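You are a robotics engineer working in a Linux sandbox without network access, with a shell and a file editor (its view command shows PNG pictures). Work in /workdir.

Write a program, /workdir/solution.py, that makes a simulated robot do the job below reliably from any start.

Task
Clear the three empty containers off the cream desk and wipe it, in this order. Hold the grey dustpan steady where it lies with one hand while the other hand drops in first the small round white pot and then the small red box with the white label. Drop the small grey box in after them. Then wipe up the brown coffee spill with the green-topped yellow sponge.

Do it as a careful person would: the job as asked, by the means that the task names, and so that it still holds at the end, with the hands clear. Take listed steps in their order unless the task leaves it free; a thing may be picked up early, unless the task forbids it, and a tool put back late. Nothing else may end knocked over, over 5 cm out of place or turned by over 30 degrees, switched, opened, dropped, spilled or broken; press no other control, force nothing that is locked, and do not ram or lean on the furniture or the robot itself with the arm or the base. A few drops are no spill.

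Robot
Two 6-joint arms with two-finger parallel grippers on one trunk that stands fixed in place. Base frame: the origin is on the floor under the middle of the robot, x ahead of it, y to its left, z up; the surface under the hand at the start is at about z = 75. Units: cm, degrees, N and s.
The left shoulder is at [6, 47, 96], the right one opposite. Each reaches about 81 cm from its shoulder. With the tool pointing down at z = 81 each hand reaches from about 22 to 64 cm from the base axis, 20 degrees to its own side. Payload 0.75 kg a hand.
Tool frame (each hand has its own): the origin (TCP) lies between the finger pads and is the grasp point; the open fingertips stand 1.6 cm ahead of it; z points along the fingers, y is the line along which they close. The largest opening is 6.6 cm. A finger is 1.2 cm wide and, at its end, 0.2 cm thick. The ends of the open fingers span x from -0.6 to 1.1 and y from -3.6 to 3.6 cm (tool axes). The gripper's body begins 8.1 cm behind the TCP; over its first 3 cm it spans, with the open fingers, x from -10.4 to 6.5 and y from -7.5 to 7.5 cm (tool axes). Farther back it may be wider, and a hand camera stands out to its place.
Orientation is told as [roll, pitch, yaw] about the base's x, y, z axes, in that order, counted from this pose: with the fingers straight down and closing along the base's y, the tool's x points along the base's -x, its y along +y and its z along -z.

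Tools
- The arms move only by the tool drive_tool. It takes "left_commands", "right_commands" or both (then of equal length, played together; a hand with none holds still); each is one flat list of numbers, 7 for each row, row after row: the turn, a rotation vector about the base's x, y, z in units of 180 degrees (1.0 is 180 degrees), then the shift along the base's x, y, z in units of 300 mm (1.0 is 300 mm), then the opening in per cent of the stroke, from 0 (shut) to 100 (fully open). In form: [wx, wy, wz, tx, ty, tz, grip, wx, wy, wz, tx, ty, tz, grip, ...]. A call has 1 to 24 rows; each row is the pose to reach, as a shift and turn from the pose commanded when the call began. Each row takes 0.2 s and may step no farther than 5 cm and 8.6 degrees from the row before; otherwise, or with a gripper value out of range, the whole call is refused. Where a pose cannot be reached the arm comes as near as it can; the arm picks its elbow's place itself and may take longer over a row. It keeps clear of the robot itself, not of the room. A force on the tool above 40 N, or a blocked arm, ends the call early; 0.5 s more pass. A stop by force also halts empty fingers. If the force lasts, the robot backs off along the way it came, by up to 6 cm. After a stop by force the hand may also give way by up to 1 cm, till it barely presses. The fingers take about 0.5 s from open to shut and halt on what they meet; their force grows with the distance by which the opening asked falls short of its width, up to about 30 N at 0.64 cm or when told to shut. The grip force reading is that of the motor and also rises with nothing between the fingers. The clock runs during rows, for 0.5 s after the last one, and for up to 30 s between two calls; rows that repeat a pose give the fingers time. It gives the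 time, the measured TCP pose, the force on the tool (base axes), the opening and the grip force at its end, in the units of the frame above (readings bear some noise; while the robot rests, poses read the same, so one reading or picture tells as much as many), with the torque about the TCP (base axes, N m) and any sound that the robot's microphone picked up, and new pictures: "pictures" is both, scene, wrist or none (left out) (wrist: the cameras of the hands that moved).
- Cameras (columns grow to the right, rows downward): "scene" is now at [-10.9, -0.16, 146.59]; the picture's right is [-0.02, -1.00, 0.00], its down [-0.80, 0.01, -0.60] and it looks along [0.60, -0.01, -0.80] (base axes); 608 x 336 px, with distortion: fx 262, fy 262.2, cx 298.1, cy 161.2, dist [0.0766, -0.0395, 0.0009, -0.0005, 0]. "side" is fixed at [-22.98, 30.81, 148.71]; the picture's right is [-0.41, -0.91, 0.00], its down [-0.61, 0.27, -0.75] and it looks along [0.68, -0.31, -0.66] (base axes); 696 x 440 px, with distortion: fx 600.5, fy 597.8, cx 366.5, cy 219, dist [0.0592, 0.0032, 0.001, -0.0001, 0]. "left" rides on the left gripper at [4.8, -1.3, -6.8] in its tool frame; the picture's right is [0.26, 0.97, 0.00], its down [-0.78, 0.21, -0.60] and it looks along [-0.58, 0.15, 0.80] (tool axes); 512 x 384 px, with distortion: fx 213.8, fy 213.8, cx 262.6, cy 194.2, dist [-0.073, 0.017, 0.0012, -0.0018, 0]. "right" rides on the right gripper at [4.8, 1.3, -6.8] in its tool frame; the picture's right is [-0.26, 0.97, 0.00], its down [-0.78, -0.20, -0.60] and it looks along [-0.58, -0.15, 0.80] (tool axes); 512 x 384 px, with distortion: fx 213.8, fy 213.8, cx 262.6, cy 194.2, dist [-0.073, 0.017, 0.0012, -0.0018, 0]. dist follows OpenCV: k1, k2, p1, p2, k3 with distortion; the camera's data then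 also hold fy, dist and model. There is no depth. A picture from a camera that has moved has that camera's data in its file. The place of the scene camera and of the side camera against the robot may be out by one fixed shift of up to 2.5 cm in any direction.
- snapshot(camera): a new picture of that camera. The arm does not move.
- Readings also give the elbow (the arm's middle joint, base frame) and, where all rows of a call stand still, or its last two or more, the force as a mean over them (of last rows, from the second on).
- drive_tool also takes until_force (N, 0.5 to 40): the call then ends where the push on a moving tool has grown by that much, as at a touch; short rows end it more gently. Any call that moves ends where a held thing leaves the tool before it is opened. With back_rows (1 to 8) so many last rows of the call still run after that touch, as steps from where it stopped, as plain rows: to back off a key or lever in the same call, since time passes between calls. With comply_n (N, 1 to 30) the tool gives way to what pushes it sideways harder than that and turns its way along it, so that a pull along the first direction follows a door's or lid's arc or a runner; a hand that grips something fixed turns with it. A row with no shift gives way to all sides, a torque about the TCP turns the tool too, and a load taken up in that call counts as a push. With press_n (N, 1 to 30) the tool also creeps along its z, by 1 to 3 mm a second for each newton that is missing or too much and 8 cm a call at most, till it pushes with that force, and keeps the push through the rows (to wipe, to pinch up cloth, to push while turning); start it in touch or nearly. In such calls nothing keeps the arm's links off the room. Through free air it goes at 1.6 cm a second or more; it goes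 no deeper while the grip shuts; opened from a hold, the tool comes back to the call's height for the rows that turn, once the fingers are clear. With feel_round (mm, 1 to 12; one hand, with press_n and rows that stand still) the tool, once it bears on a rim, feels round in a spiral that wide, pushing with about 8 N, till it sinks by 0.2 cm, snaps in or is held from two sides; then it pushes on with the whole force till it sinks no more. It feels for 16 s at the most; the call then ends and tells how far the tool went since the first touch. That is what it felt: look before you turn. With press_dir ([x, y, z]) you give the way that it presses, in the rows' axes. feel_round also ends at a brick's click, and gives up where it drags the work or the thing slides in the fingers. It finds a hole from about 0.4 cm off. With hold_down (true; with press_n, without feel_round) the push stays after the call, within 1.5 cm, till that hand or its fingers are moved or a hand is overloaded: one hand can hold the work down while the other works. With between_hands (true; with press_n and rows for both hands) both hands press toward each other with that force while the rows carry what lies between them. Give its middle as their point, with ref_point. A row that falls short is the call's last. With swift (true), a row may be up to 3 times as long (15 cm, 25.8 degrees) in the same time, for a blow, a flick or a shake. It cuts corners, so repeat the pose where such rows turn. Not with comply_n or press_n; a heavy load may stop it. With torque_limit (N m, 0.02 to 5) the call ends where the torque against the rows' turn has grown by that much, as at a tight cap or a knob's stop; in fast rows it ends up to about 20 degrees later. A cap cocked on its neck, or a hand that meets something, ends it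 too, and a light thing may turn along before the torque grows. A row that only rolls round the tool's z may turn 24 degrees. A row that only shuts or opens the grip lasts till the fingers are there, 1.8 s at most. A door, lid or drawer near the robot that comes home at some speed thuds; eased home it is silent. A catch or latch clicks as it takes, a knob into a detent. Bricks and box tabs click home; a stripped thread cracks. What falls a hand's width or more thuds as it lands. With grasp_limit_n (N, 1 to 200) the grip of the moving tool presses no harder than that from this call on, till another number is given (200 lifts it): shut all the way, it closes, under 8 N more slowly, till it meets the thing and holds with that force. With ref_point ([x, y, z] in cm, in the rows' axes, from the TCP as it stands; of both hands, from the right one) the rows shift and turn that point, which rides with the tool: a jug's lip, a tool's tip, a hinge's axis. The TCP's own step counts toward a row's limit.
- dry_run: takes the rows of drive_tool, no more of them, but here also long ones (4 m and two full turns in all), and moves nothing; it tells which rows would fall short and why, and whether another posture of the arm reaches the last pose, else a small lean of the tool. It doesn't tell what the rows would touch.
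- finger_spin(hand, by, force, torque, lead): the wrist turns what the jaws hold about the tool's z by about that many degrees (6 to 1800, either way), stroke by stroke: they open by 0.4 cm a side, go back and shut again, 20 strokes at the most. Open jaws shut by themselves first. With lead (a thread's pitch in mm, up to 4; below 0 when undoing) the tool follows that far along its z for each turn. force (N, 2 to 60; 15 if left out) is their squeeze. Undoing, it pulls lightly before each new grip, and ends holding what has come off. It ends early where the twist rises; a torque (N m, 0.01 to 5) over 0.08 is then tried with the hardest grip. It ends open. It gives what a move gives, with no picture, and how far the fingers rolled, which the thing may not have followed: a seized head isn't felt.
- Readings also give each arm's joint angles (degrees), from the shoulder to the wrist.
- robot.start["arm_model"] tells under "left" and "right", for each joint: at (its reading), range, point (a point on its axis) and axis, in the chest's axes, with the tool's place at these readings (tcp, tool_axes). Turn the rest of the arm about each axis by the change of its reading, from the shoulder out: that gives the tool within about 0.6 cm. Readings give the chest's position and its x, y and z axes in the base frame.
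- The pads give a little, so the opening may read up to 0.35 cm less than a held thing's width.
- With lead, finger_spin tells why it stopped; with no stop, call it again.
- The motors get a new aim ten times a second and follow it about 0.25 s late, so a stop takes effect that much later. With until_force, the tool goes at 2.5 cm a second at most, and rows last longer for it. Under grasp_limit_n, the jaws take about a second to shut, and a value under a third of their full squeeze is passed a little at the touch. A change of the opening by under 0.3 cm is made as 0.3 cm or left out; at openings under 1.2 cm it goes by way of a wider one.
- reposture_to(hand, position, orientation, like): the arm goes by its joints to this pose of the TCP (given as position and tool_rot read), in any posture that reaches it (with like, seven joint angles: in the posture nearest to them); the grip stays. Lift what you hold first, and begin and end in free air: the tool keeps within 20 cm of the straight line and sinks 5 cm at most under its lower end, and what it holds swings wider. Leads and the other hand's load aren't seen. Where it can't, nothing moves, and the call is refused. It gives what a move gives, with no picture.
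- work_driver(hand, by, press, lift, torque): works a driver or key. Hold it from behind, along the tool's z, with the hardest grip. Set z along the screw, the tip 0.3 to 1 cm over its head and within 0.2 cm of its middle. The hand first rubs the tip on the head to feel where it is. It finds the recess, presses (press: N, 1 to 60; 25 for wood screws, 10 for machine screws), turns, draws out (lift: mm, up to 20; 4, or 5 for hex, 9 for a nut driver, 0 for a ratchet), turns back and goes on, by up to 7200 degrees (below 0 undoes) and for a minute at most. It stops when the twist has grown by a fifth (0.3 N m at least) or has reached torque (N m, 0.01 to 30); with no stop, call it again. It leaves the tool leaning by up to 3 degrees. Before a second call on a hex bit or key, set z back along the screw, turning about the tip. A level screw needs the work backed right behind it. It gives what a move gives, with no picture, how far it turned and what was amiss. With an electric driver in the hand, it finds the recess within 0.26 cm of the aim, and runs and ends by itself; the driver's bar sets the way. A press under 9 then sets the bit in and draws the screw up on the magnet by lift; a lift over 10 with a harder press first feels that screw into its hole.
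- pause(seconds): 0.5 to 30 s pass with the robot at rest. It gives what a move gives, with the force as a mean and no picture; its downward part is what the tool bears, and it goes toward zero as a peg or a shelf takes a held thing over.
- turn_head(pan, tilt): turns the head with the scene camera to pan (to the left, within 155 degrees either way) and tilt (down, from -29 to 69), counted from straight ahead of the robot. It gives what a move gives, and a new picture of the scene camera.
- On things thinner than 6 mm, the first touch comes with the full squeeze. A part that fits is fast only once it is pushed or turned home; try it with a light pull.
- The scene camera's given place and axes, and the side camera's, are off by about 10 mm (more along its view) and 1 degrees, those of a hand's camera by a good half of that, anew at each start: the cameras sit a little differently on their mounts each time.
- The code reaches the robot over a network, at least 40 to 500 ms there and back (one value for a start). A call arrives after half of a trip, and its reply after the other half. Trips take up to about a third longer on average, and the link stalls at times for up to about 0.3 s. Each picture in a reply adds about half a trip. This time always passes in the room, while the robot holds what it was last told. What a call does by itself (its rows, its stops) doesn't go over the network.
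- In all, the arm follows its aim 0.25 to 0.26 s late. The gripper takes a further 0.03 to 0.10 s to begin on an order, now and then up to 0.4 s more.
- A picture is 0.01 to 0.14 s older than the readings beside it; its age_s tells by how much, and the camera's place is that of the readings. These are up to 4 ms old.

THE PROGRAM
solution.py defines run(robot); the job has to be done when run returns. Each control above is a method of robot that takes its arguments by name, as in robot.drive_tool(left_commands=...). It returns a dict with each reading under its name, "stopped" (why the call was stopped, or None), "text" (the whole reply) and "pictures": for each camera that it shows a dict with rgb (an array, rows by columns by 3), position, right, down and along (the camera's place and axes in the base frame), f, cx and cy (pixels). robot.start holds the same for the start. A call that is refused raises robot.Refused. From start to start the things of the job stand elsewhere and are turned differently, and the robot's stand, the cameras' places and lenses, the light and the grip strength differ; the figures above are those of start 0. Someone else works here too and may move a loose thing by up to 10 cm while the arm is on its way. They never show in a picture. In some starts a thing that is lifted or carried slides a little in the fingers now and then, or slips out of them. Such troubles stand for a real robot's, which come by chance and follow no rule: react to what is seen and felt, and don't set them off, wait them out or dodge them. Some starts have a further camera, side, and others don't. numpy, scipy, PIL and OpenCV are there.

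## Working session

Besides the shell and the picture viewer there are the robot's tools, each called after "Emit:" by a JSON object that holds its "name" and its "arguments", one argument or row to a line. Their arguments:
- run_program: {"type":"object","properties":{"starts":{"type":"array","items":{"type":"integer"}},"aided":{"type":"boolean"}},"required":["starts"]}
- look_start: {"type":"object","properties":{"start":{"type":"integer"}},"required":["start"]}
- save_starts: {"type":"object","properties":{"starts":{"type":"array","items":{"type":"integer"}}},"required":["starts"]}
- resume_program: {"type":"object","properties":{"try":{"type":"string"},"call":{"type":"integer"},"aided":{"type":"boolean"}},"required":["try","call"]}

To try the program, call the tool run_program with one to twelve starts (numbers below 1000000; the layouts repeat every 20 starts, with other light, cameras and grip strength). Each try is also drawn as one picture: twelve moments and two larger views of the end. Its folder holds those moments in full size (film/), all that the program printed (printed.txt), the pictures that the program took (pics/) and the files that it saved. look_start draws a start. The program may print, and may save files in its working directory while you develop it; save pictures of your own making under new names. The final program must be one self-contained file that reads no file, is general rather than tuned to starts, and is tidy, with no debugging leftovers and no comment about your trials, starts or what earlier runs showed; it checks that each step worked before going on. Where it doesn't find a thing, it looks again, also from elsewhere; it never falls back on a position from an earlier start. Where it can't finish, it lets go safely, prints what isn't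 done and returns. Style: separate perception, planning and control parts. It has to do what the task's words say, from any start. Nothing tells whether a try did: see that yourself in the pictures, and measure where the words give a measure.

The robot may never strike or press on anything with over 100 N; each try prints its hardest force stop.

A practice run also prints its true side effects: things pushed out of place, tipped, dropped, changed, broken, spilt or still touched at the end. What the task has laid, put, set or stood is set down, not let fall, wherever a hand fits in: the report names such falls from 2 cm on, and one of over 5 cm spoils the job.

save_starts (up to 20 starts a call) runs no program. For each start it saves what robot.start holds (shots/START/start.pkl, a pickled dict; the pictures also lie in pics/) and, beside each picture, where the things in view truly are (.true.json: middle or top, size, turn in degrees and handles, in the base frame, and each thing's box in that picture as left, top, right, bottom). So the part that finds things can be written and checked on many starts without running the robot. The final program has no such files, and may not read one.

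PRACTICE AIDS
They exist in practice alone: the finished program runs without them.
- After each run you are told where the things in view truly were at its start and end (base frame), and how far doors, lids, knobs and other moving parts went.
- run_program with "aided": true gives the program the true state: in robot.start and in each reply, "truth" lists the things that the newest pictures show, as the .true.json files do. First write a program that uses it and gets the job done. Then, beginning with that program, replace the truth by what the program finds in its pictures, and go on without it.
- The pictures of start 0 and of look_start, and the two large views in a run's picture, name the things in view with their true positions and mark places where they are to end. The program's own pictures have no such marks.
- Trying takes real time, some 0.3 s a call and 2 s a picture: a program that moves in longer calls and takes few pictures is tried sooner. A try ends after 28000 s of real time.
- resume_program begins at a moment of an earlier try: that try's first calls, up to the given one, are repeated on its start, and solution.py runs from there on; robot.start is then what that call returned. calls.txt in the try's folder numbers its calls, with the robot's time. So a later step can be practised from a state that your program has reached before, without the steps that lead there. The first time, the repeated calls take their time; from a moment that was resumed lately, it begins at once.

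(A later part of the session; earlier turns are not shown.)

```bash
cd /workdir && cat src/3_world.py src/5_control.py
```

```text
# ---- What is where ---------------------------------------------------------------------

# Fixed furniture as x, y and z spans, measured from the desk's near left corner.
FURNITURE = {
    "instruments": ((9, 70), (17, 70), (0, 33)),
    "tray on the instruments": ((22, 70), (17, 70), (33, 40)),
    "keyboard": ((45.5, 58), (-41, -3), (0, 1.8)),
    "shelf post": ((42.5, 45), (-46, -43.5), (0, 55)),
    "mouse": ((41, 52), (-57, -50), (0, 4)),
    "computer": ((25.3, 66), (-79, -62.4), (0, 35.3)),
    "shelf": ((39.5, 70), (-61, 15), (38.5, 65)),
}
BOTTLE_AREA = ((4, 0), (28, 20))        # the strip of the next table that lies beside the desk


class World:
    """The things as last seen, the spill, and the desk's corner that places the furniture."""

    SEARCH_ORDER = (PAN, BOTTLE, RED_BOX, SPONGE, GREY_BOX, POT)

    def __init__(self):
        self.things = {}
        self.unseen = set(self.SEARCH_ORDER)    # never found yet, or gone from the known place
        self.tumbled = set()                    # may rest on another side than at first
        self.cleared = set()                    # lying in the dustpan
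        self.corner = None
        self.spill = None                       # its points as first seen
        self.stain = None                       # what is left of it

    def area(self, near=(-1.5, -48), far=(43, 1)):
        """A rectangle measured from the desk's corner; by default, the desk's free part."""
        return self.corner + near, self.corner + far

    def balance(self, view):
        """Measure a view's colours against the part of the desk that is known to be bare."""
        if self.corner is not None:
            spots = TopView(self.masked(view), *self.area((1, -47), (42, -1)), DESK_Z, 1.5)
            view.balance(spots.pixels[spots.seen])

    def place(self, sighting):
        last = self.things.get(sighting.name, sighting)
        self.things[sighting.name] = replace(sighting, pose=sighting.turned_like(last.pose))
        self.unseen.discard(sighting.name)
        for name in self.cleared if sighting.name == PAN else ():
            self.things[name].pose = sighting.pose @ last.pose.inverse() @ self.things[name].pose

    def is_in_pan(self, thing):
        x, y, _ = self.things[PAN].pose.inward(thing.pose.p)
        return PAN_BACK < x < PAN_FLOOR_END - 1.5 and abs(y) < PAN_HALF_WIDTH

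    def masked(self, view, *spared):
        """The view with all known things hidden but these."""
        view = view.copy()
        for name, thing in self.things.items():
            if name not in spared and name not in self.unseen:
                thing.hide_in(view)
        return view

    def search(self, view, name, around=None, reach=0.0):
        """Look for a thing all over the desk, or within `reach` of a point."""
        doubt = 0.01 if view.source == "scene" else 0.4
        if around is not None:
            low, high = around[:2] - reach, around[:2] + reach
        elif name == PAN:
            low, high = self.area((-5, -70), (40, -15))
        else:
            low, high = self.area(*BOTTLE_AREA) if name == BOTTLE else self.area()
        hint = self.things[name].pose if around is not None else None
        if name == PAN:
            return find_pan(view, low, high, doubt, hint)
        if name == BOTTLE:
            return find_bottle(view, low, high)
        view = view.copy()
        for clutter in ("keyboard", "mouse"):
            view.hide(np.array(list(itertools.product(*FURNITURE[clutter]))) + np.r_[self.corner, DESK_Z])
        shapes = SHAPES[name] if name in self.tumbled else SHAPES[name][:1]
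        return find_small(view, name, shapes, low, high, DESK_Z, doubt, hint)

    def search_pan(self, view, name):
        """Look for a container on the dustpan's floor, first where it came down."""
        pan, view = self.things[PAN].pose, self.masked(view, name, PAN)
        for middle, reach in ((self.things[name].pose.p[:2], 4), (pan.outward([4.0, 0.0, 0.0])[:2], 15)):
            found = find_in_pan(view, name, pan, middle - reach, middle + reach)
            if found and self.is_in_pan(found):
                return found
        return None

    def lose(self, name, point):
        """Note that a thing has left the fingers over a point, to come to rest anyhow."""
        if name != PAN:
            self.things[name] = replace(self.things[name], pose=Pose.flat(*point[:2], 0.0))
            self.tumbled.add(name)
        self.unseen.add(name)

    def find_unseen(self, view):
        """Search a view for whatever is missing."""
        for name in sorted(self.unseen, key=self.SEARCH_ORDER.index):
            found = name in CONTAINERS and name in self.tumbled and self.search_pan(view, name)
            if found:
                self.cleared.add(name)
            masked = self.masked(view, name)
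            if not found and name in self.things and name != BOTTLE:
                found = self.search(masked, name, self.things[name].pose.p, 13)
            found = found or self.search(masked, name)
            if found:
                self.place(found)
        if self.spill is None:
            self.spill = self.stain = find_spill(self.masked(view), *self.area((1, -45), (43, -1)))

    def update(self, view):
        self.notice_moves(view)
        self.find_unseen(view)

    def update_spill(self, view):
        """Note what is left of the spill; false if the view doesn't show its place."""
        self.update(view)
        if self.spill is None:
            return False
        view = self.masked(view)
        if view.shows(view.project(self.spill)).mean() < 0.9:
            return False
        middle = self.spill.mean(axis=0)[:2]
        self.stain = find_spill(view, middle - 9, middle + 9, least_area=0.5)
        return True

    def close_up(self, view, name, expected):
        """A thing's pose, free in height, in a view from close by; None if it isn't where it is expected."""
        distances = {other: np.linalg.norm(thing.pose.p - view.camera.p) for other, thing in self.things.items()}
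        behind = [other for other in (SPONGE, *CONTAINERS) if distances.get(other, 0.0) > distances[name]]
        thing, view = self.things[name], self.masked(view, name, *behind)
        low, high = expected.p[:2] - 3, expected.p[:2] + 3
        found = find_small(view, name, (thing.shape,), low, high, expected.p[2], 0.5, expected)
        if found is None and thing.shape is SHAPES[POT][0]:     # its sides can take on the desk's colour
            top = replace(thing.shape, parts=(POT_TOP,), mark=None)
            found = find_small(view, name, (top,), low, high, expected.p[2], 0.2, expected)
        if found is None:
            return None
        pose = found.turned_like(expected)
        moved = np.linalg.norm((pose.p - thing.pose.p)[:2]) > 2.5 or pose.angle_to(thing.pose) > 12
        return None if moved else pose

    def notice_moves(self, view, *names):
        """Follow up each thing, or each of these, whose known place shows empty in a view."""
        doubt = 0.01 if view.source == "scene" else 0.5
        for name in names or self.SEARCH_ORDER:
            if name in self.unseen or name in self.cleared or name == BOTTLE:
                continue
            thing = self.things[name]
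            if view.camera.inward(thing.middle)[2] < 6:
                continue
            masked = self.masked(view, name, *(self.cleared if name == PAN else ()))
            again = sight(masked, name, thing.shape, thing.pose, (0.9, 0.6, 0.4, 0.2), doubt)
            if again.coverage < (0.3 if name == PAN and view.source == "scene" else 0.6):
                continue
            if again.score < 0.35 or np.linalg.norm((again.pose.p - thing.pose.p)[:2]) > 1.5:
                self.unseen.add(name)
                found = self.search(masked, name, thing.pose.p, 13)
                if found:
                    self.place(found)

    def sightings_near_known_places(self, view, reach):
        """All things that a view shows close to where they are known to be, for calibration."""
        view, sightings = view.copy(), []
        for name in self.SEARCH_ORDER:
            if name in self.unseen or name == BOTTLE:
                continue
            thing = self.things[name]
            if not view.shows(view.project(thing.middle[None]), -40).any():
                continue
            low, high = thing.pose.p[:2] - reach, thing.pose.p[:2] + reach
            doubt = 0.01 if view.source == "scene" else 0.3 * reach
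            found = (find_pan(view, low, high, doubt, thing.pose) if name == PAN
                     else find_small(view, name, (thing.shape,), low, high, DESK_Z, doubt))
            if found:
                found.hide_in(view)
                sightings.append(found)
        return sightings


# ======================================================================================
# Control
# ======================================================================================

class Setback(Exception):
    """A step went wrong; it may be tried again."""


class Link:
    """The robot's latest readings, and the pose and opening that each hand was last told."""

    ROWS_PER_CALL, ROW_CM, ROW_DEGREES = 24, 4.0, 7.0

    def __init__(self, robot):
        self.robot, self.readings = robot, dict(robot.start)
        self.told = {side: self.read(side) for side in SIDES}
        self.told_opening = dict.fromkeys(SIDES, FULL_OPENING)

    def read(self, side):
        return Pose(np.array(self.readings[f"{side}_position"]),
                    turn("xyz", self.readings[f"{side}_tool_rot"]) @ FINGERS_DOWN)

    def picture(self, camera):
        return self.robot.snapshot(camera=camera)["pictures"][camera]

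    def head_picture(self, pan, tilt):
        return self.robot.turn_head(pan=pan, tilt=tilt)["pictures"]["scene"]

    def drive(self, side, poses, **options):
        """Command these poses in turn, with more rows between those that lie far apart.

        Returns why the robot stopped, or None, and the poses that are still to go.
        """
        while poses:
            rows, last = [], self.told[side]
            for pose in poses:
                length = max(np.linalg.norm(pose.p - last.p) / self.ROW_CM, last.angle_to(pose) / self.ROW_DEGREES)
                rows += [last.towards(pose, share) for share in np.linspace(0, 1, int(length) + 2)[1:]]
                last = pose
            stopped = self._call(side, rows[:self.ROWS_PER_CALL], options)
            if stopped:
                row = re.search(r"row (\d+)", stopped)
                return stopped, rows[int(row[1]) if row else 0:] or rows[-1:]
            poses = rows[self.ROWS_PER_CALL:]
        return None, []

    def _call(self, side, rows, options):
        origin, grip = self.told[side], 100 * min(self.told_opening[side] / FULL_OPENING, 1.0)
        commands = [float(number) for row in rows
                    for number in (*turn_between(origin.R, row.R) / np.pi, *(row.p - origin.p) / 30, grip)]
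        try:
            reply = self.robot.drive_tool(**{f"{side}_commands": commands}, pictures="none", **options)
        except self.robot.Refused as refusal:
            raise Setback(f"a move was refused: {refusal}") from refusal
        self.readings.update(reply)
        self.told[side] = rows[-1]
        if reply["stopped"] or "out of reach" in reply["text"]:
            for reset in SIDES if reply["stopped"] else (side,):
                self.told[reset] = self.read(reset).shifted(0.4 * UP)
        return reply["stopped"]


@dataclass
class Load:
    """A thing in the fingers: how it is held, and where it was taken from."""
    name: str
    grasp: Grasp
    origin: Pose


class Hand:
    """Steers one soft arm by its readings, in true poses.

    Friction leaves the arm above its command on the way down and well below it on the way up,
    so places close to the desk are reached from above and in steps.
    """

    GRIP_FORCE, SPONGE_SQUEEZE, RESTARTS = 12.0, 1.7, 10
    RISE_LAG, BLOCKED_LAG = 2.3, 2.2

    def __init__(self, side, link, calibration):
        self.side, self.link, self.calibration = side, link, calibration
        self.load = None

    @property
    def tool(self):
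        return self.calibration.true_tool(self.side, self.link.read(self.side))

    @property
    def opening(self):
        return self.link.readings[f"{self.side}_opening"]

    @property
    def lag(self):
        """How far the hand stands above its command."""
        return self.link.read(self.side).p[2] - self.link.told[self.side].p[2]

    def drive(self, poses, **options):
        """A soft thing that shifts in the fingers may stop a move; the move goes on unless the load is gone."""
        for _ in range(self.RESTARTS):
            stopped, poses = self.link.drive(self.side, poses, **options)
            if not stopped:
                return
            self.check_grip()
            if "left the tool" not in stopped:
                break
        raise Setback(stopped)

    def travel(self, route):
        aims = self.calibration.as_read(self.side, route).shifted(TRAVEL_RAISE * UP)
        self.drive([*aims[1:], aims[-1]])

    def raise_command(self, height):
        told = self.link.told[self.side]
        self.drive([told.shifted(z * UP) for z in np.linspace(0, height, int(height / 2) + 2)[1:]])

    def rise(self, height):
        self.raise_command(max(self.lag + self.RISE_LAG, 0.0) + height)

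    def follow(self, start, goals):
        """Move the command in the same way as the goals lie from a start."""
        told, start = self.link.told[self.side], self.calibration.as_read(self.side, start)
        goals = [self.calibration.as_read(self.side, goal) for goal in goals]
        self.drive([Pose(told.p + goal.p - start.p, goal.R @ start.R.T @ told.R) for goal in goals])

    def step(self, goal):
        """Move the command by what the hand is short of a goal; false if something holds the hand up."""
        self.follow(self.tool, [goal])
        return self.lag < self.BLOCKED_LAG

    def descend(self, start, goal, early_touch=0.0, tries=3):
        """Come down along the line from start to goal; a touch up to `early_touch` above it will do."""
        length = left = np.linalg.norm(goal.p - start.p)
        free = True
        while free and tries:
            left = max(left - max(1.2, 0.4 * left), 0.0)
            free = self.step(goal.towards(start, left / length))
            miss = self.tool.p - goal.p
            if left == 0:
                tries = 0 if miss[2] < 0.2 and np.linalg.norm(miss[:2]) < 0.5 else tries - 1
        if not free:
            self.raise_command(1.0)
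        if self.tool.p[2] - goal.p[2] > 0.7 + early_touch:
            raise Setback(f"the {self.side} hand met something on its way down")

    def set_opening(self, opening):
        if opening != self.link.told_opening[self.side]:
            self.link.told_opening[self.side] = opening
            self.drive([self.link.told[self.side]] * 3, grasp_limit_n=self.GRIP_FORCE)

    def grip(self, load):
        self.set_opening(self.SPONGE_SQUEEZE if load.name == SPONGE else 0.0)
        self.load = load
        self.check_grip()

    def let_go(self):
        width, self.load = self.load.grasp.width, None
        self.set_opening(min(width + FINGER_PLAY, FULL_OPENING))

    @property
    def holds(self):
        """Whether the fingers still feel their load."""
        if self.load.name == SPONGE:
            return self.link.readings[f"{self.side}_grip_force"] > 2.5
        return abs(self.opening - self.load.grasp.width) < 0.8

    def check_grip(self):
        if self.load is not None and not self.holds:
            raise Setback(f"the {self.load.name} is not held")
```

```bash
cd /workdir && cat src/6_job.py
```

```text
# ======================================================================================
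# The job
# ======================================================================================

class Stuck(Exception):
    """The job can't go on."""


class Skills:
    """Looking, moving and gripping: perception, planning and control put together."""

    def __init__(self, robot):
        self.link, self.world = Link(robot), World()
        self.arms = {side: ArmModel(side, robot.start) for side in SIDES}
        self.calibration = Calibration({side: arm.shoulder for side, arm in self.arms.items()})
        self.planner = Planner(self.arms, self.calibration, self.world)
        self.hands = {side: Hand(side, self.link, self.calibration) for side in SIDES}

    # ---- Moving ------------------------------------------------------------------------

    def free_sides(self):
        return [side for side in SIDES if self.hands[side].load is None]

    def space(self, side):
        load = self.hands[side].load
        return self.planner.space(side, self.hands[OTHER[side]].tool, () if load is None else (load.name,))

    def route(self, side, goal):
        hand = self.hands[side]
        rim = hand.load and hand.load.grasp.held.outward(underside(self.world.things[hand.load.name].shape))
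        return self.space(side).route(hand.tool, goal, hand.opening, rim)

    def go(self, side, goal):
        """Travel to a pose in free air; if need be, the other hand makes room first."""
        route, other = self.route(side, goal), OTHER[side]
        if route is None and self.hands[other].load is None:
            retreat = self.route(other, self.planner.parking(other))
            if retreat is not None:
                self.hands[other].travel(retreat)
                route = self.route(side, goal)
        if route is None:
            raise Setback(f"the {side} hand has no clear way")
        self.hands[side].travel(route)
        self.hands[side].check_grip()

    def park(self, *sides):
        for side in sides:
            parking = self.planner.parking(side)
            if np.linalg.norm(self.hands[side].tool.p - parking.p) > 4:
                self.go(side, parking)

    # ---- Looking -----------------------------------------------------------------------

    def framed(self, view):
        """A view with its camera where it truly is, and the robot and its load hidden."""
        view.camera, view.hidden = self.calibration.camera(view), np.zeros_like(view.hidden)
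        for side, hand in self.hands.items():
            if side != view.source:
                view.hide_spheres(*self.arms[side].spheres(hand.tool, hand.opening))
            elif side in self.calibration.mounts:
                hide_fingers(view, self.calibration.mounts[side], hand.opening)
            if hand.load is not None and hand.load.name != PAN:
                carried = hand.tool @ hand.load.grasp.held
                view.hide(carried.outward(self.world.things[hand.load.name].shape.body[0] * 1.2), 3)
        self.world.balance(view)
        return view

    def view(self, source):
        tool = None if source == "scene" else self.link.read(source)
        return self.framed(View(self.link.picture(source), source, tool))

    def look_at(self, side, point, distance, twist=0.0):
        """A hand camera's view of a point, or None if the hand can't get a view of it."""
        tool = self.planner.viewpoint(self.space(side), point, distance, twist)
        if tool is None or self.route(side, tool) is None:
            return None
        self.go(side, tool)
        return self.view(side)

    def views_of(self, *points):
        """Views from ever more places: from the head, then from the free hands over points and the desk."""
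        yield self.view("scene")
        self.park(*self.free_sides())
        yield self.view("scene")
        spots = [np.r_[self.world.corner + (x, y), DESK_Z] for y in (-12, -32, -52) for x in (12, 32)]
        for point, twist in [*itertools.product(points, (0, -50, 50)), *itertools.product(spots, (0,))]:
            for side in sorted(self.free_sides(), key=lambda s: abs(self.arms[s].shoulder[1] - point[1])):
                self.park(*(other for other in self.free_sides() if other != side))
                view = self.look_at(side, point, 18, twist)
                if view is not None:
                    yield view
                    break

    def check_pan(self):
        """Make sure with the head camera that the dustpan still lies where it did."""
        before = self.world.things[PAN].pose
        self.world.notice_moves(self.view("scene"), PAN)
        now = self.world.things[PAN].pose
        if PAN in self.world.unseen or np.linalg.norm(now.p - before.p) > 1.0 or now.angle_to(before) > 5:
            raise Setback("the dustpan is not where it was")
        return now

    def close_up(self, side, name, expected):
        """A thing's pose as a hand near to it sees it, which takes up what is left of that hand's error.

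        The dustpan is too large to be seen from so close by.
        """
        if name == PAN:
            return self.check_pan()
        view = self.view(side)
        found = self.world.close_up(view, name, expected)
        if found is None:
            self.world.unseen.add(name)
            self.world.update(view)
            raise Setback(f"the {name} is not where it was")
        return found

    # ---- Gripping ----------------------------------------------------------------------

    def take(self, side, name, grasp):
        """Bring a hand round a thing, looking twice on the way, and grip it."""
        hand, pose, (far, near, grip) = self.hands[side], self.world.things[name].pose, grasp.path
        self.go(side, pose @ far)
        hand.set_opening(grasp.opening)
        pose = self.close_up(side, name, pose)
        hand.descend(pose @ far, pose @ near, early_touch=1.0)
        pose = self.close_up(side, name, pose)
        hand.descend(pose @ near, pose @ grip)
        hand.grip(Load(name, grasp, pose.shifted(((hand.tool @ grasp.held).p - pose.p) * UP)))

    def set_down(self, side, tool, height, early_touch=1.5):
        """From this height over a tool pose, lower the load, let it go and draw back."""
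        hand = self.hands[side]
        hand.descend(tool.shifted(height * UP), tool, early_touch)
        hand.check_grip()
        self.withdraw(side)

    def withdraw(self, side):
        """Let go and rise. The sponge springs back to the fingers' width, so it is left the way it was entered."""
        hand = self.hands[side]
        load = hand.load
        resting = hand.tool @ load.grasp.held
        hand.let_go()
        if load.name == SPONGE:
            hand.follow(hand.tool, [resting @ load.grasp.path[1]])
        hand.rise(CARRY_LIFT)
        hand.set_opening(FULL_OPENING)

    def put_back(self, side, pose, height=CARRY_LIFT):
        tool = pose @ self.hands[side].load.grasp.held.inverse()
        self.go(side, tool.shifted(height * UP))
        self.set_down(side, tool, height)

    def recover(self):
        """After a setback: note what was lost, put back what is still carried, and get clear of the desk."""
        for side, hand in self.hands.items():
            if hand.load is not None and not hand.holds:
                self.world.lose(hand.load.name, (hand.tool @ hand.load.grasp.held).p)
                hand.load = None
                hand.set_opening(FULL_OPENING)
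            if hand.load is not None and hand.load.name == PAN:
                continue
            if hand.tool.p[2] < DESK_Z + CARRY_LIFT + 2:
                hand.rise(DESK_Z + CARRY_LIFT + 3 - hand.tool.p[2])
            if hand.load is None:
                hand.set_opening(FULL_OPENING)
            else:
                self.put_back(side, hand.load.origin)


class Job(Skills):
    """The steps of the job, each checked before the next."""

    ATTEMPTS = 6
    CALIBRATION_LOOKS = ((26, -40), (15, 0), (20, 35))      # distance and twist
    WIPE_HEIGHT, WIPE_DEEPER = 0.25, 0.25                   # the hand sinks a little as it begins to rub

    def __init__(self, robot):
        super().__init__(robot)
        self.sponge_home, self.wipes = None, 0

    def steps(self):
        return [("finding the things", self.survey),
                *((f"dropping in the {name}", lambda name=name: self.clear(name)) for name in CONTAINERS),
                ("wiping up the spill", self.wipe)]

    def run(self):
        steps = self.steps()
        for index, (_, step) in enumerate(steps):
            try:
                self.persist(step)
            except Stuck as reason:
                print(f"Not done: {', '.join(title for title, _ in steps[index:])} ({reason}).")
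                break
        else:
            print("Done.")
        self.leave()

    def persist(self, step):
        for attempt in range(self.ATTEMPTS):
            try:
                if attempt:
                    self.recover()
                return step()
            except Setback as setback:
                print(f"Setback: {setback}.")
        raise Stuck("too many setbacks")

    def unload(self):
        """Set down whatever is still carried, right where it is."""
        for side, hand in self.hands.items():
            if hand.load is not None and hand.load.name != PAN:
                height = (hand.tool @ hand.load.grasp.held).p[2] - DESK_Z
                self.set_down(side, hand.tool.shifted(-height * UP), height, early_touch=height)

    def leave(self):
        """End with the hands empty and clear."""
        for action in 2 * [self.recover, self.unload, self.release_pan, lambda: self.park(*SIDES)]:
            try:
                action()
            except Setback as setback:
                print(f"Setback: {setback}.")

    # ---- Finding the things ------------------------------------------------------------

    def survey(self):
        world = self.world
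        for hand in self.hands.values():
            hand.rise(max(110 - hand.tool.p[2], 0.0))
        self.park(*SIDES)
        for pan, tilt in ((0, 52), (-10, 58), (12, 46)):
            scene = self.framed(View(self.link.head_picture(pan, tilt)))
            world.corner = find_desk_corner(scene)
            if world.corner is not None:
                break
        else:
            raise Stuck("the desk can't be seen")
        world.update(scene)
        self.calibrate(scene)
        self.locate(PAN, *CONTAINERS, SPONGE)

    def calibrate(self, scene):
        """Look at the things with each hand from a few places, and make all the views agree."""
        world, views = self.world, [scene]
        small = [world.things[name].pose.p for name in (*CONTAINERS, SPONGE) if name in world.things]
        targets = {"left": np.mean(small, axis=0) if small else np.r_[world.corner + (20, -20), DESK_Z],
                   "right": (world.things[PAN].pose.outward([3, 0, 0]) if PAN in world.things
                             else np.r_[world.corner + (15, -42), DESK_Z])}
        for side in SIDES:
            looks = [self.look_at(side, targets[side], *look) for look in self.CALIBRATION_LOOKS]
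            looks.append(self.look_at(side, targets[OTHER[side]], 18))
            looks = [view for view in looks if view is not None]
            if not looks:
                raise Setback(f"the {side} hand can't get a view of the desk")
            self.calibration.mounts[side] = fit_mount(looks)
            views += looks
            self.park(side)
        for reach in (7.0, 2.0):
            views = [self.framed(view) for view in views]
            sightings = agreeing([s for view in views for s in world.sightings_near_known_places(view, reach)])
            if not sightings:
                raise Setback("nothing is seen on the desk")
            poses = self.calibration.adjust(sightings)
            for name, pose in poses.items():
                world.place(replace(world.things[name], pose=pose))
            scene = self.framed(scene)
            corner = find_desk_corner(scene)
            world.corner = world.corner if corner is None else corner
            world.spill = None
            world.unseen.add(BOTTLE)
            for view in views:
                world.find_unseen(self.framed(view))

    def look_for(self, *names):
        """Look from more and more places until it is known where these things are; returns those still missing."""
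        known = [self.world.things[name].pose.p for name in names[-1:] if name in self.world.things]
        for view in self.views_of(*known):
            self.world.update(view)
            if self.world.unseen.isdisjoint(names):
                break
        return sorted(self.world.unseen.intersection(names))

    def locate(self, *names):
        missing = self.look_for(*names)
        if missing:
            raise Stuck(f"the {' and the '.join(missing)} can't be found")

    # ---- The containers ----------------------------------------------------------------

    def holder(self):
        return next((side for side, hand in self.hands.items() if hand.load and hand.load.name == PAN), None)

    def hold_pan(self, side, grasp):
        self.take(side, PAN, grasp)
        self.hands[side].raise_command(0.5)

    def release_pan(self):
        side = self.holder()
        if side is not None:
            self.withdraw(side)
            self.park(side)

    def plan_for(self, name):
        if name == GREY_BOX:
            return self.planner.with_either_hand(name)
        names = [other for other in (POT, RED_BOX) if other not in self.world.cleared | self.world.unseen]
        side = self.holder()
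        if side is not None:
            plan = self.planner.with_pan_held(names, (side, self.hands[side].tool))
            if plan is not None:
                return plan
            self.release_pan()
        return self.planner.with_pan_held(names) or self.planner.with_pan_held(names[:1])

    def clear(self, name):
        """Get one container into the dustpan."""
        world = self.world
        if name == GREY_BOX:
            self.release_pan()
        self.locate(PAN, name)
        if name in world.cleared:
            return
        plan = self.plan_for(name)
        if plan is None:
            raise Stuck(f"no hand can bring the {name} to the dustpan")
        picker, other = plan.picker, OTHER[plan.picker]
        if plan.hold is not None and not plan.hold_late:
            self.park(picker)
            self.hold_pan(other, plan.hold)
        elif self.holder() is None:
            self.park(other)
        pan = world.things[PAN].pose
        self.take(picker, name, plan.transfer.grasp)
        self.hands[picker].rise(CARRY_LIFT)
        self.go(picker, plan.transfer.release(pan).shifted(CARRY_LIFT * UP))
        if plan.hold_late:
            self.hold_pan(other, plan.hold)
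        if self.holder() is None:
            self.check_pan()
        self.hands[other].check_grip()
        self.set_down(picker, plan.transfer.release(pan), CARRY_LIFT)
        world.lose(name, (pan @ plan.transfer.spot).p)
        world.update(self.view(picker))
        if name in world.unseen and self.look_for(name):
            print(f"The {name} was let go in the dustpan and is nowhere else, but it can't be made out there.")
            world.unseen.discard(name)
            world.cleared.add(name)
        if name not in world.cleared:
            raise Setback(f"the {name} has missed the dustpan")

    # ---- The spill ---------------------------------------------------------------------

    def look_for_stain(self):
        """Look at the spill's place until it is seen in full, and note what is left of it."""
        world = self.world
        for view in self.views_of(*([] if world.spill is None else [world.spill.mean(axis=0)])):
            if world.update_spill(view):
                return
        raise Stuck("the spill can't be seen")

    def scrub(self, side, stain):
        hand = self.hands[side]
        level = hand.load.origin.p[2] + self.WIPE_HEIGHT - self.WIPE_DEEPER * min(self.wipes, 4)
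        strokes = self.planner.strokes(self.space(side), hand.load.grasp.held, stain, level)
        if not strokes:
            raise Setback("the sponge can't be brought to the stain")
        above = strokes[0].shifted(SPONGE_LIFT * UP)
        self.go(side, above)
        hand.descend(above, strokes[0], early_touch=1.0, tries=1)
        hand.follow(strokes[0], strokes)
        self.wipes += 1
        hand.rise(SPONGE_LIFT)
        hand.check_grip()

    def sponge_is_home(self):
        pose, home = self.world.things[SPONGE].pose, self.sponge_home
        return home is None or np.linalg.norm((pose.p - home.p)[:2]) < 3.5 and abs(wrap(pose.yaw - home.yaw, 180)) < 22

    def wipe(self):
        """Wipe until no stain shows, and put the sponge back."""
        world = self.world
        for _ in range(self.ATTEMPTS + 1):
            self.locate(SPONGE)
            if world.spill is None or self.wipes and self.sponge_is_home():
                self.look_for_stain()
            if world.stain is None and self.sponge_is_home():
                return
            plan = self.planner.sponge_plan()
            if plan is None:
                raise Stuck("no hand can wipe with the sponge")
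            side, grasp = plan
            self.park(OTHER[side])
            self.take(side, SPONGE, grasp)
            if self.sponge_home is None:
                self.sponge_home = self.hands[side].load.origin
            self.hands[side].rise(SPONGE_LIFT)
            if world.stain is not None:
                self.scrub(side, world.stain)
            self.put_back(side, self.sponge_home, SPONGE_LIFT + 1)
            self.park(side)
        raise Stuck("the stain stays")


def run(robot):
    Job(robot).run()
```

```bash
cd /workdir && sed -n 248,335p src/1_percept.py; cat src/2_calib.py
```

```text
    coverage: float = 0.0
    edges: tuple = field(default=(), repr=False)    # model points, normals, pixels, weights

    @property
    def middle(self):
        return self.pose.p + UP * self.shape.size[2] / 2

    def turned_like(self, other):
        """Of the poses that look alike, the one whose turn is nearest to another's."""
        twist = wrap(self.pose.yaw - other.yaw, self.shape.period) if self.shape.period else 0.0
        return Pose.flat(*self.pose.p[:2], other.yaw + twist, self.pose.p[2])

    def hide_in(self, view, margin=1):
        for part in self.shape.body:
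            view.hide(self.pose.outward(part), margin)


# ---- Fitting outlines ------------------------------------------------------------------

@dataclass
class Outline:
    """Points along the part of an outline that lies within a picture."""
    points: np.ndarray                  # in the shape's frame
    pixels: np.ndarray
    normals: np.ndarray                 # in the picture, pointing outward
    middles: np.ndarray                 # of the part that each point belongs to
    share: float                        # of the whole outline


def rims(parts, eye, count):
    """Evenly spaced points round convex parts as seen from a point above: rows of point, direction, middle."""
    def flat(points):
        rays = points - eye
        return (rays[:, 1::-1] / np.minimum(rays[:, 2:], -0.5)).astype(np.float32)

    hulls = [part[cv2.convexHull(flat(part), returnPoints=False)[:, 0]] for part in parts]
    sides = [np.roll(hull, -1, axis=0) - hull for hull in hulls]
    step, rows = np.linalg.norm(np.vstack(sides), axis=1).sum() / count, []
    for hull, side in zip(hulls, sides):
        ends = np.cumsum(np.linalg.norm(side, axis=1))
        along = np.arange(step / 2, ends[-1], step)
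        index = np.searchsorted(ends, along)
        points = (hull + side)[index] - (ends[index] - along)[:, None] * unit(side[index])
        keep = np.ones(len(points), bool)
        for border in (flat(other) for other in hulls if other is not hull):
            outward = (np.roll(border, -1, axis=0) - border)[:, ::-1] * [1, -1]
            keep &= ((flat(points)[:, None] - border) * unit(outward)).sum(axis=2).max(axis=1) > 0.004
        rows.append(np.stack([points, unit(side[index]), 0 * points + hull.mean(axis=0)], axis=1)[keep])
    return np.vstack(rows)


def outline(view, parts, pose, count=90):
    """The outline of convex parts in a view, its points spread evenly over the picture."""
    points, directions, middles = np.moveaxis(rims(parts, pose.inward(view.camera.p), 4 * count), 1, 0)
    pixels = view.project(pose.outward(points))
    steps = view.project(pose.outward(points + 0.01 * directions)) - pixels
    framed = view.frames(pixels) & (view.camera.inward(pose.outward(points))[:, 2] > 2)
    run = np.cumsum(np.linalg.norm(steps, axis=1) * framed)
    chosen = np.unique(np.searchsorted(run, (np.arange(count) + 0.5) / count * run[-1]))
    return Outline(points[chosen], pixels[chosen], unit(steps[chosen, ::-1] * [1, -1]), middles[chosen], framed.mean())


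def mark_outline(view, shape, pose):
    """The outline of a shape's mark, its normals pointing to where the colour fades; None if it can't be made out."""
    if shape.mark is None or view.scale_at(pose.p) < 6:
        return None
    mark = outline(view, (shape.mark,), pose, 36 if shape.period else 72)
    return replace(mark, normals=shape.mark_colour * mark.normals)


def edge_offsets(image, pixels, normals, reach):
    """For each pixel: how far along its normal the image falls most steeply, and how steeply."""
    offsets = np.linspace(-reach - 1, reach + 1, int(4 * reach) + 5)
    profile = sample(image, pixels[:, None] + offsets[:, None] * normals[:, None])
    fall = -np.gradient(profile, offsets, axis=1)
    best = (fall * np.exp(-0.5 * (offsets / reach) ** 2))[:, 1:-1].argmax(axis=1) + 1
    rows = np.arange(len(pixels))
    before, peak, after = (fall[rows, best + k] for k in (-1, 0, 1))
    nudge = np.clip(0.5 * (before - after) / np.minimum(before - 2 * peak + after, -1e-6), -1, 1)
    return offsets[best] + nudge * (offsets[1] - offsets[0]), np.maximum(peak, 0.0)


def moved(pose, change):
    """A resting pose after a shift (3 numbers) and a turn about the vertical (radians)."""
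    return Pose(pose.p + change[:3], turn_by([0.0, 0.0, change[3]]) @ pose.R)


def find_edges(view, image, line, reach):

# ---- Where the cameras and the hands truly are -----------------------------------------

FINGERTIP = np.array([[0.76, 3.34, TIP_AHEAD], [-0.26, 3.32, TIP_AHEAD]])
FINGER_EDGES = np.array([[0.19, 0.48, -1.0], [-0.33, 0.08, -1.0]])


def finger_outlines(opening):
    """For each finger, four points of the tool frame: up one edge, across the tip, down the other."""
    tip = FINGERTIP + [0, (opening - FULL_OPENING) / 2, 0]
    chain = np.array([tip[0] + 1.5 * FINGER_EDGES[0], tip[0], tip[1], tip[1] + 1.5 * FINGER_EDGES[1]])
    return chain, chain * [1, -1, 1]


def hide_fingers(view, mount, opening):
    for chain in finger_outlines(opening):
        pixels = view.project(chain, mount)
        edges = np.array([unit(pixels[0] - pixels[1]), unit(pixels[3] - pixels[2])])
        view.hide_pixels(np.vstack([pixels, pixels[[0, 3]] + 700 * edges]), 4)


def fit_mount(views):
    """A hand camera's place in the tool frame, from the open fingertips' outline in its pictures."""
    view = views[0]
    told = view.tool.inverse() @ view.told
    brightest = np.max([v.brightness for v in views], axis=0)
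    points, normals = [], []
    for chain in finger_outlines(FULL_OPENING):
        pixels = view.project(chain, told)
        for k in range(3):
            across = unit((pixels[k + 1] - pixels[k])[::-1] * [1, -1])
            points.append(chain[k] + np.linspace(0.15, 0.85, 12)[:, None] * (chain[k + 1] - chain[k]))
            normals += [across * np.sign(across @ (pixels[k] - pixels.mean(axis=0)))] * 12
    points, normals = np.vstack(points), np.array(normals)
    sideways, forward = np.arange(-1.7, 1.71, 0.085), np.arange(-1.5, 1.51, 0.3)
    shifts = np.array(list(itertools.product(sideways, sideways, forward))) @ told.R.T
    pixels, logs = view.project(points - shifts[:, None], told), np.log(brightest + 0.03)
    contrast = (sample(logs, pixels + 3 * normals) - sample(logs, pixels - 3 * normals)).clip(-1, 1)
    shift = shifts[contrast.mean(axis=1).argmax()]
    for reach in (4, 3, 2):
        pixels = view.project(points - shift, told)
        offsets, steepness = edge_offsets(-brightest, pixels, normals, reach)
        found = pixels + offsets[:, None] * normals
        weights = ramp(steepness / np.percentile(steepness, 70), 0.1, 0.6)
        shift = least_squares(lambda s: weights * ((view.project(points - s, told) - found) * normals).sum(1),
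                              shift, loss="cauchy").x
    return told.shifted(shift)


def agreeing(sightings):
    """For each thing, the sightings that agree on its turn, as decided by the clearest ones."""
    def alike(a, b):
        return a.name == b.name and a.turned_like(b.pose).angle_to(b.pose) < 25

    def support(sighting):
        return sum(s.score * s.coverage * s.view.scale_at(s.pose.p) for s in sightings if alike(s, sighting))

    leaders = {s.name: s for s in sorted(sightings, key=support)}
    return [s for s in sightings if alike(s, leaders[s.name])]


class Calibration:
    """The errors of the told camera places and tool poses, found by making all views agree.

    A hand's error has a part that turns with the tool and a part that turns with the arm.
    """

    SCENE_DOUBT = np.r_[1.7, 1.7, 1.7, np.radians([1.0, 1.0, 1.0])]
    HAND_DOUBT = np.r_[0.3, 0.3, 0.4, np.radians([1.5, 1.5, 2.5]), 0.6, 0.6, 0.4, np.radians([2.0, 2.0, 1.0])]
    VIEW_DOUBT = np.r_[0.1, 0.1, 0.1, np.radians([0.3, 0.3, 0.3])]

    def __init__(self, shoulders):
        self.shoulders = shoulders
        self.doubts = {"scene": self.SCENE_DOUBT, "left": self.HAND_DOUBT, "right": self.HAND_DOUBT}
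        self.errors = {source: 0 * doubt for source, doubt in self.doubts.items()}
        self.mounts = {}

    def true_tool(self, side, read, error=None):
        error = self.errors[side] if error is None else error
        arm = turn("z", heading(read.p - self.shoulders[side]))
        return Pose(read.p + read.R @ error[:3] + arm @ error[6:9],
                    Rotation.from_rotvec(read.R @ error[3:6] + arm @ error[9:]).as_matrix() @ read.R)

    def as_read(self, side, tool):
        """What the motors read when the tool truly has this pose."""
        return self.true_tool(side, tool, -self.errors[side])

    def camera(self, view, error=None):
        error = self.errors[view.source] if error is None else error
        if view.source == "scene":
            return Pose(view.told.p + error[:3], view.told.R @ turn_by(error[3:]))
        mount = self.mounts.get(view.source, view.tool.inverse() @ view.told)
        return self.true_tool(view.source, view.tool, error) @ mount

    def adjust(self, sightings):
        """Fit all errors to the sightings, leaving out those that disagree; returns the things' poses."""
        sightings = list(sightings)
        while True:
            poses, misfits = self._solve(sightings)
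            if max(misfits) < 0.35:
                return poses
            del sightings[int(np.argmax(misfits))]

    def _solve(self, sightings):
        starts = {s.name: s.pose for s in reversed(sightings)}
        views = {id(s.view.told): s.view for s in sightings}
        doubts = {**self.doubts, **{key: self.VIEW_DOUBT for key in views},
                  **{name: np.array([20.0, 20.0, 1.0]) for name in starts}}
        ends = np.cumsum([len(d) for d in doubts.values()])

        def unpack(x):
            values = {key: part * doubts[key] for key, part in zip(doubts, np.split(x, ends))}
            cameras = {key: self.camera(view, values[view.source]) @ Pose.small(values[key])
                       for key, view in views.items()}
            poses = {name: Pose.flat(*start.p[:2] + values[name][:2], start.yaw + np.degrees(values[name][2]))
                     for name, start in starts.items()}
            return values, cameras, poses

        def gaps(sighting, cameras, poses):
            points, normals, found, _ = sighting.edges
            pose, period = poses[sighting.name], sighting.shape.period
            twist = wrap(pose.yaw - sighting.pose.yaw, period) if period else 0.0
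            pose = Pose.flat(*pose.p[:2], sighting.pose.yaw + twist)
            pixels = sighting.view.project(pose.outward(points), cameras[id(sighting.view.told)])
            return ((pixels - found) * normals).sum(axis=1)

        def residuals(x):
            _, cameras, poses = unpack(x)
            rows = [x]
            for s in sightings:
                blur = np.hypot(0.5, 0.06 * s.view.scale_at(s.pose.p))
                gap = gaps(s, cameras, poses) / blur
                rows.append(gap / (1 + (gap / 2) ** 2) ** 0.25 * np.sqrt(s.edges[3] * 12 / len(gap)))
            return np.concatenate(rows)

        values, cameras, poses = unpack(least_squares(residuals, np.zeros(ends[-1]), max_nfev=25, ftol=1e-4).x)
        self.errors = {source: values[source] for source in self.errors}
        misfits = [np.average(abs(gaps(s, cameras, poses)), weights=s.edges[3] + 1e-6)
                   / s.view.scale_at(s.pose.p) for s in sightings]
        return poses, misfits
```

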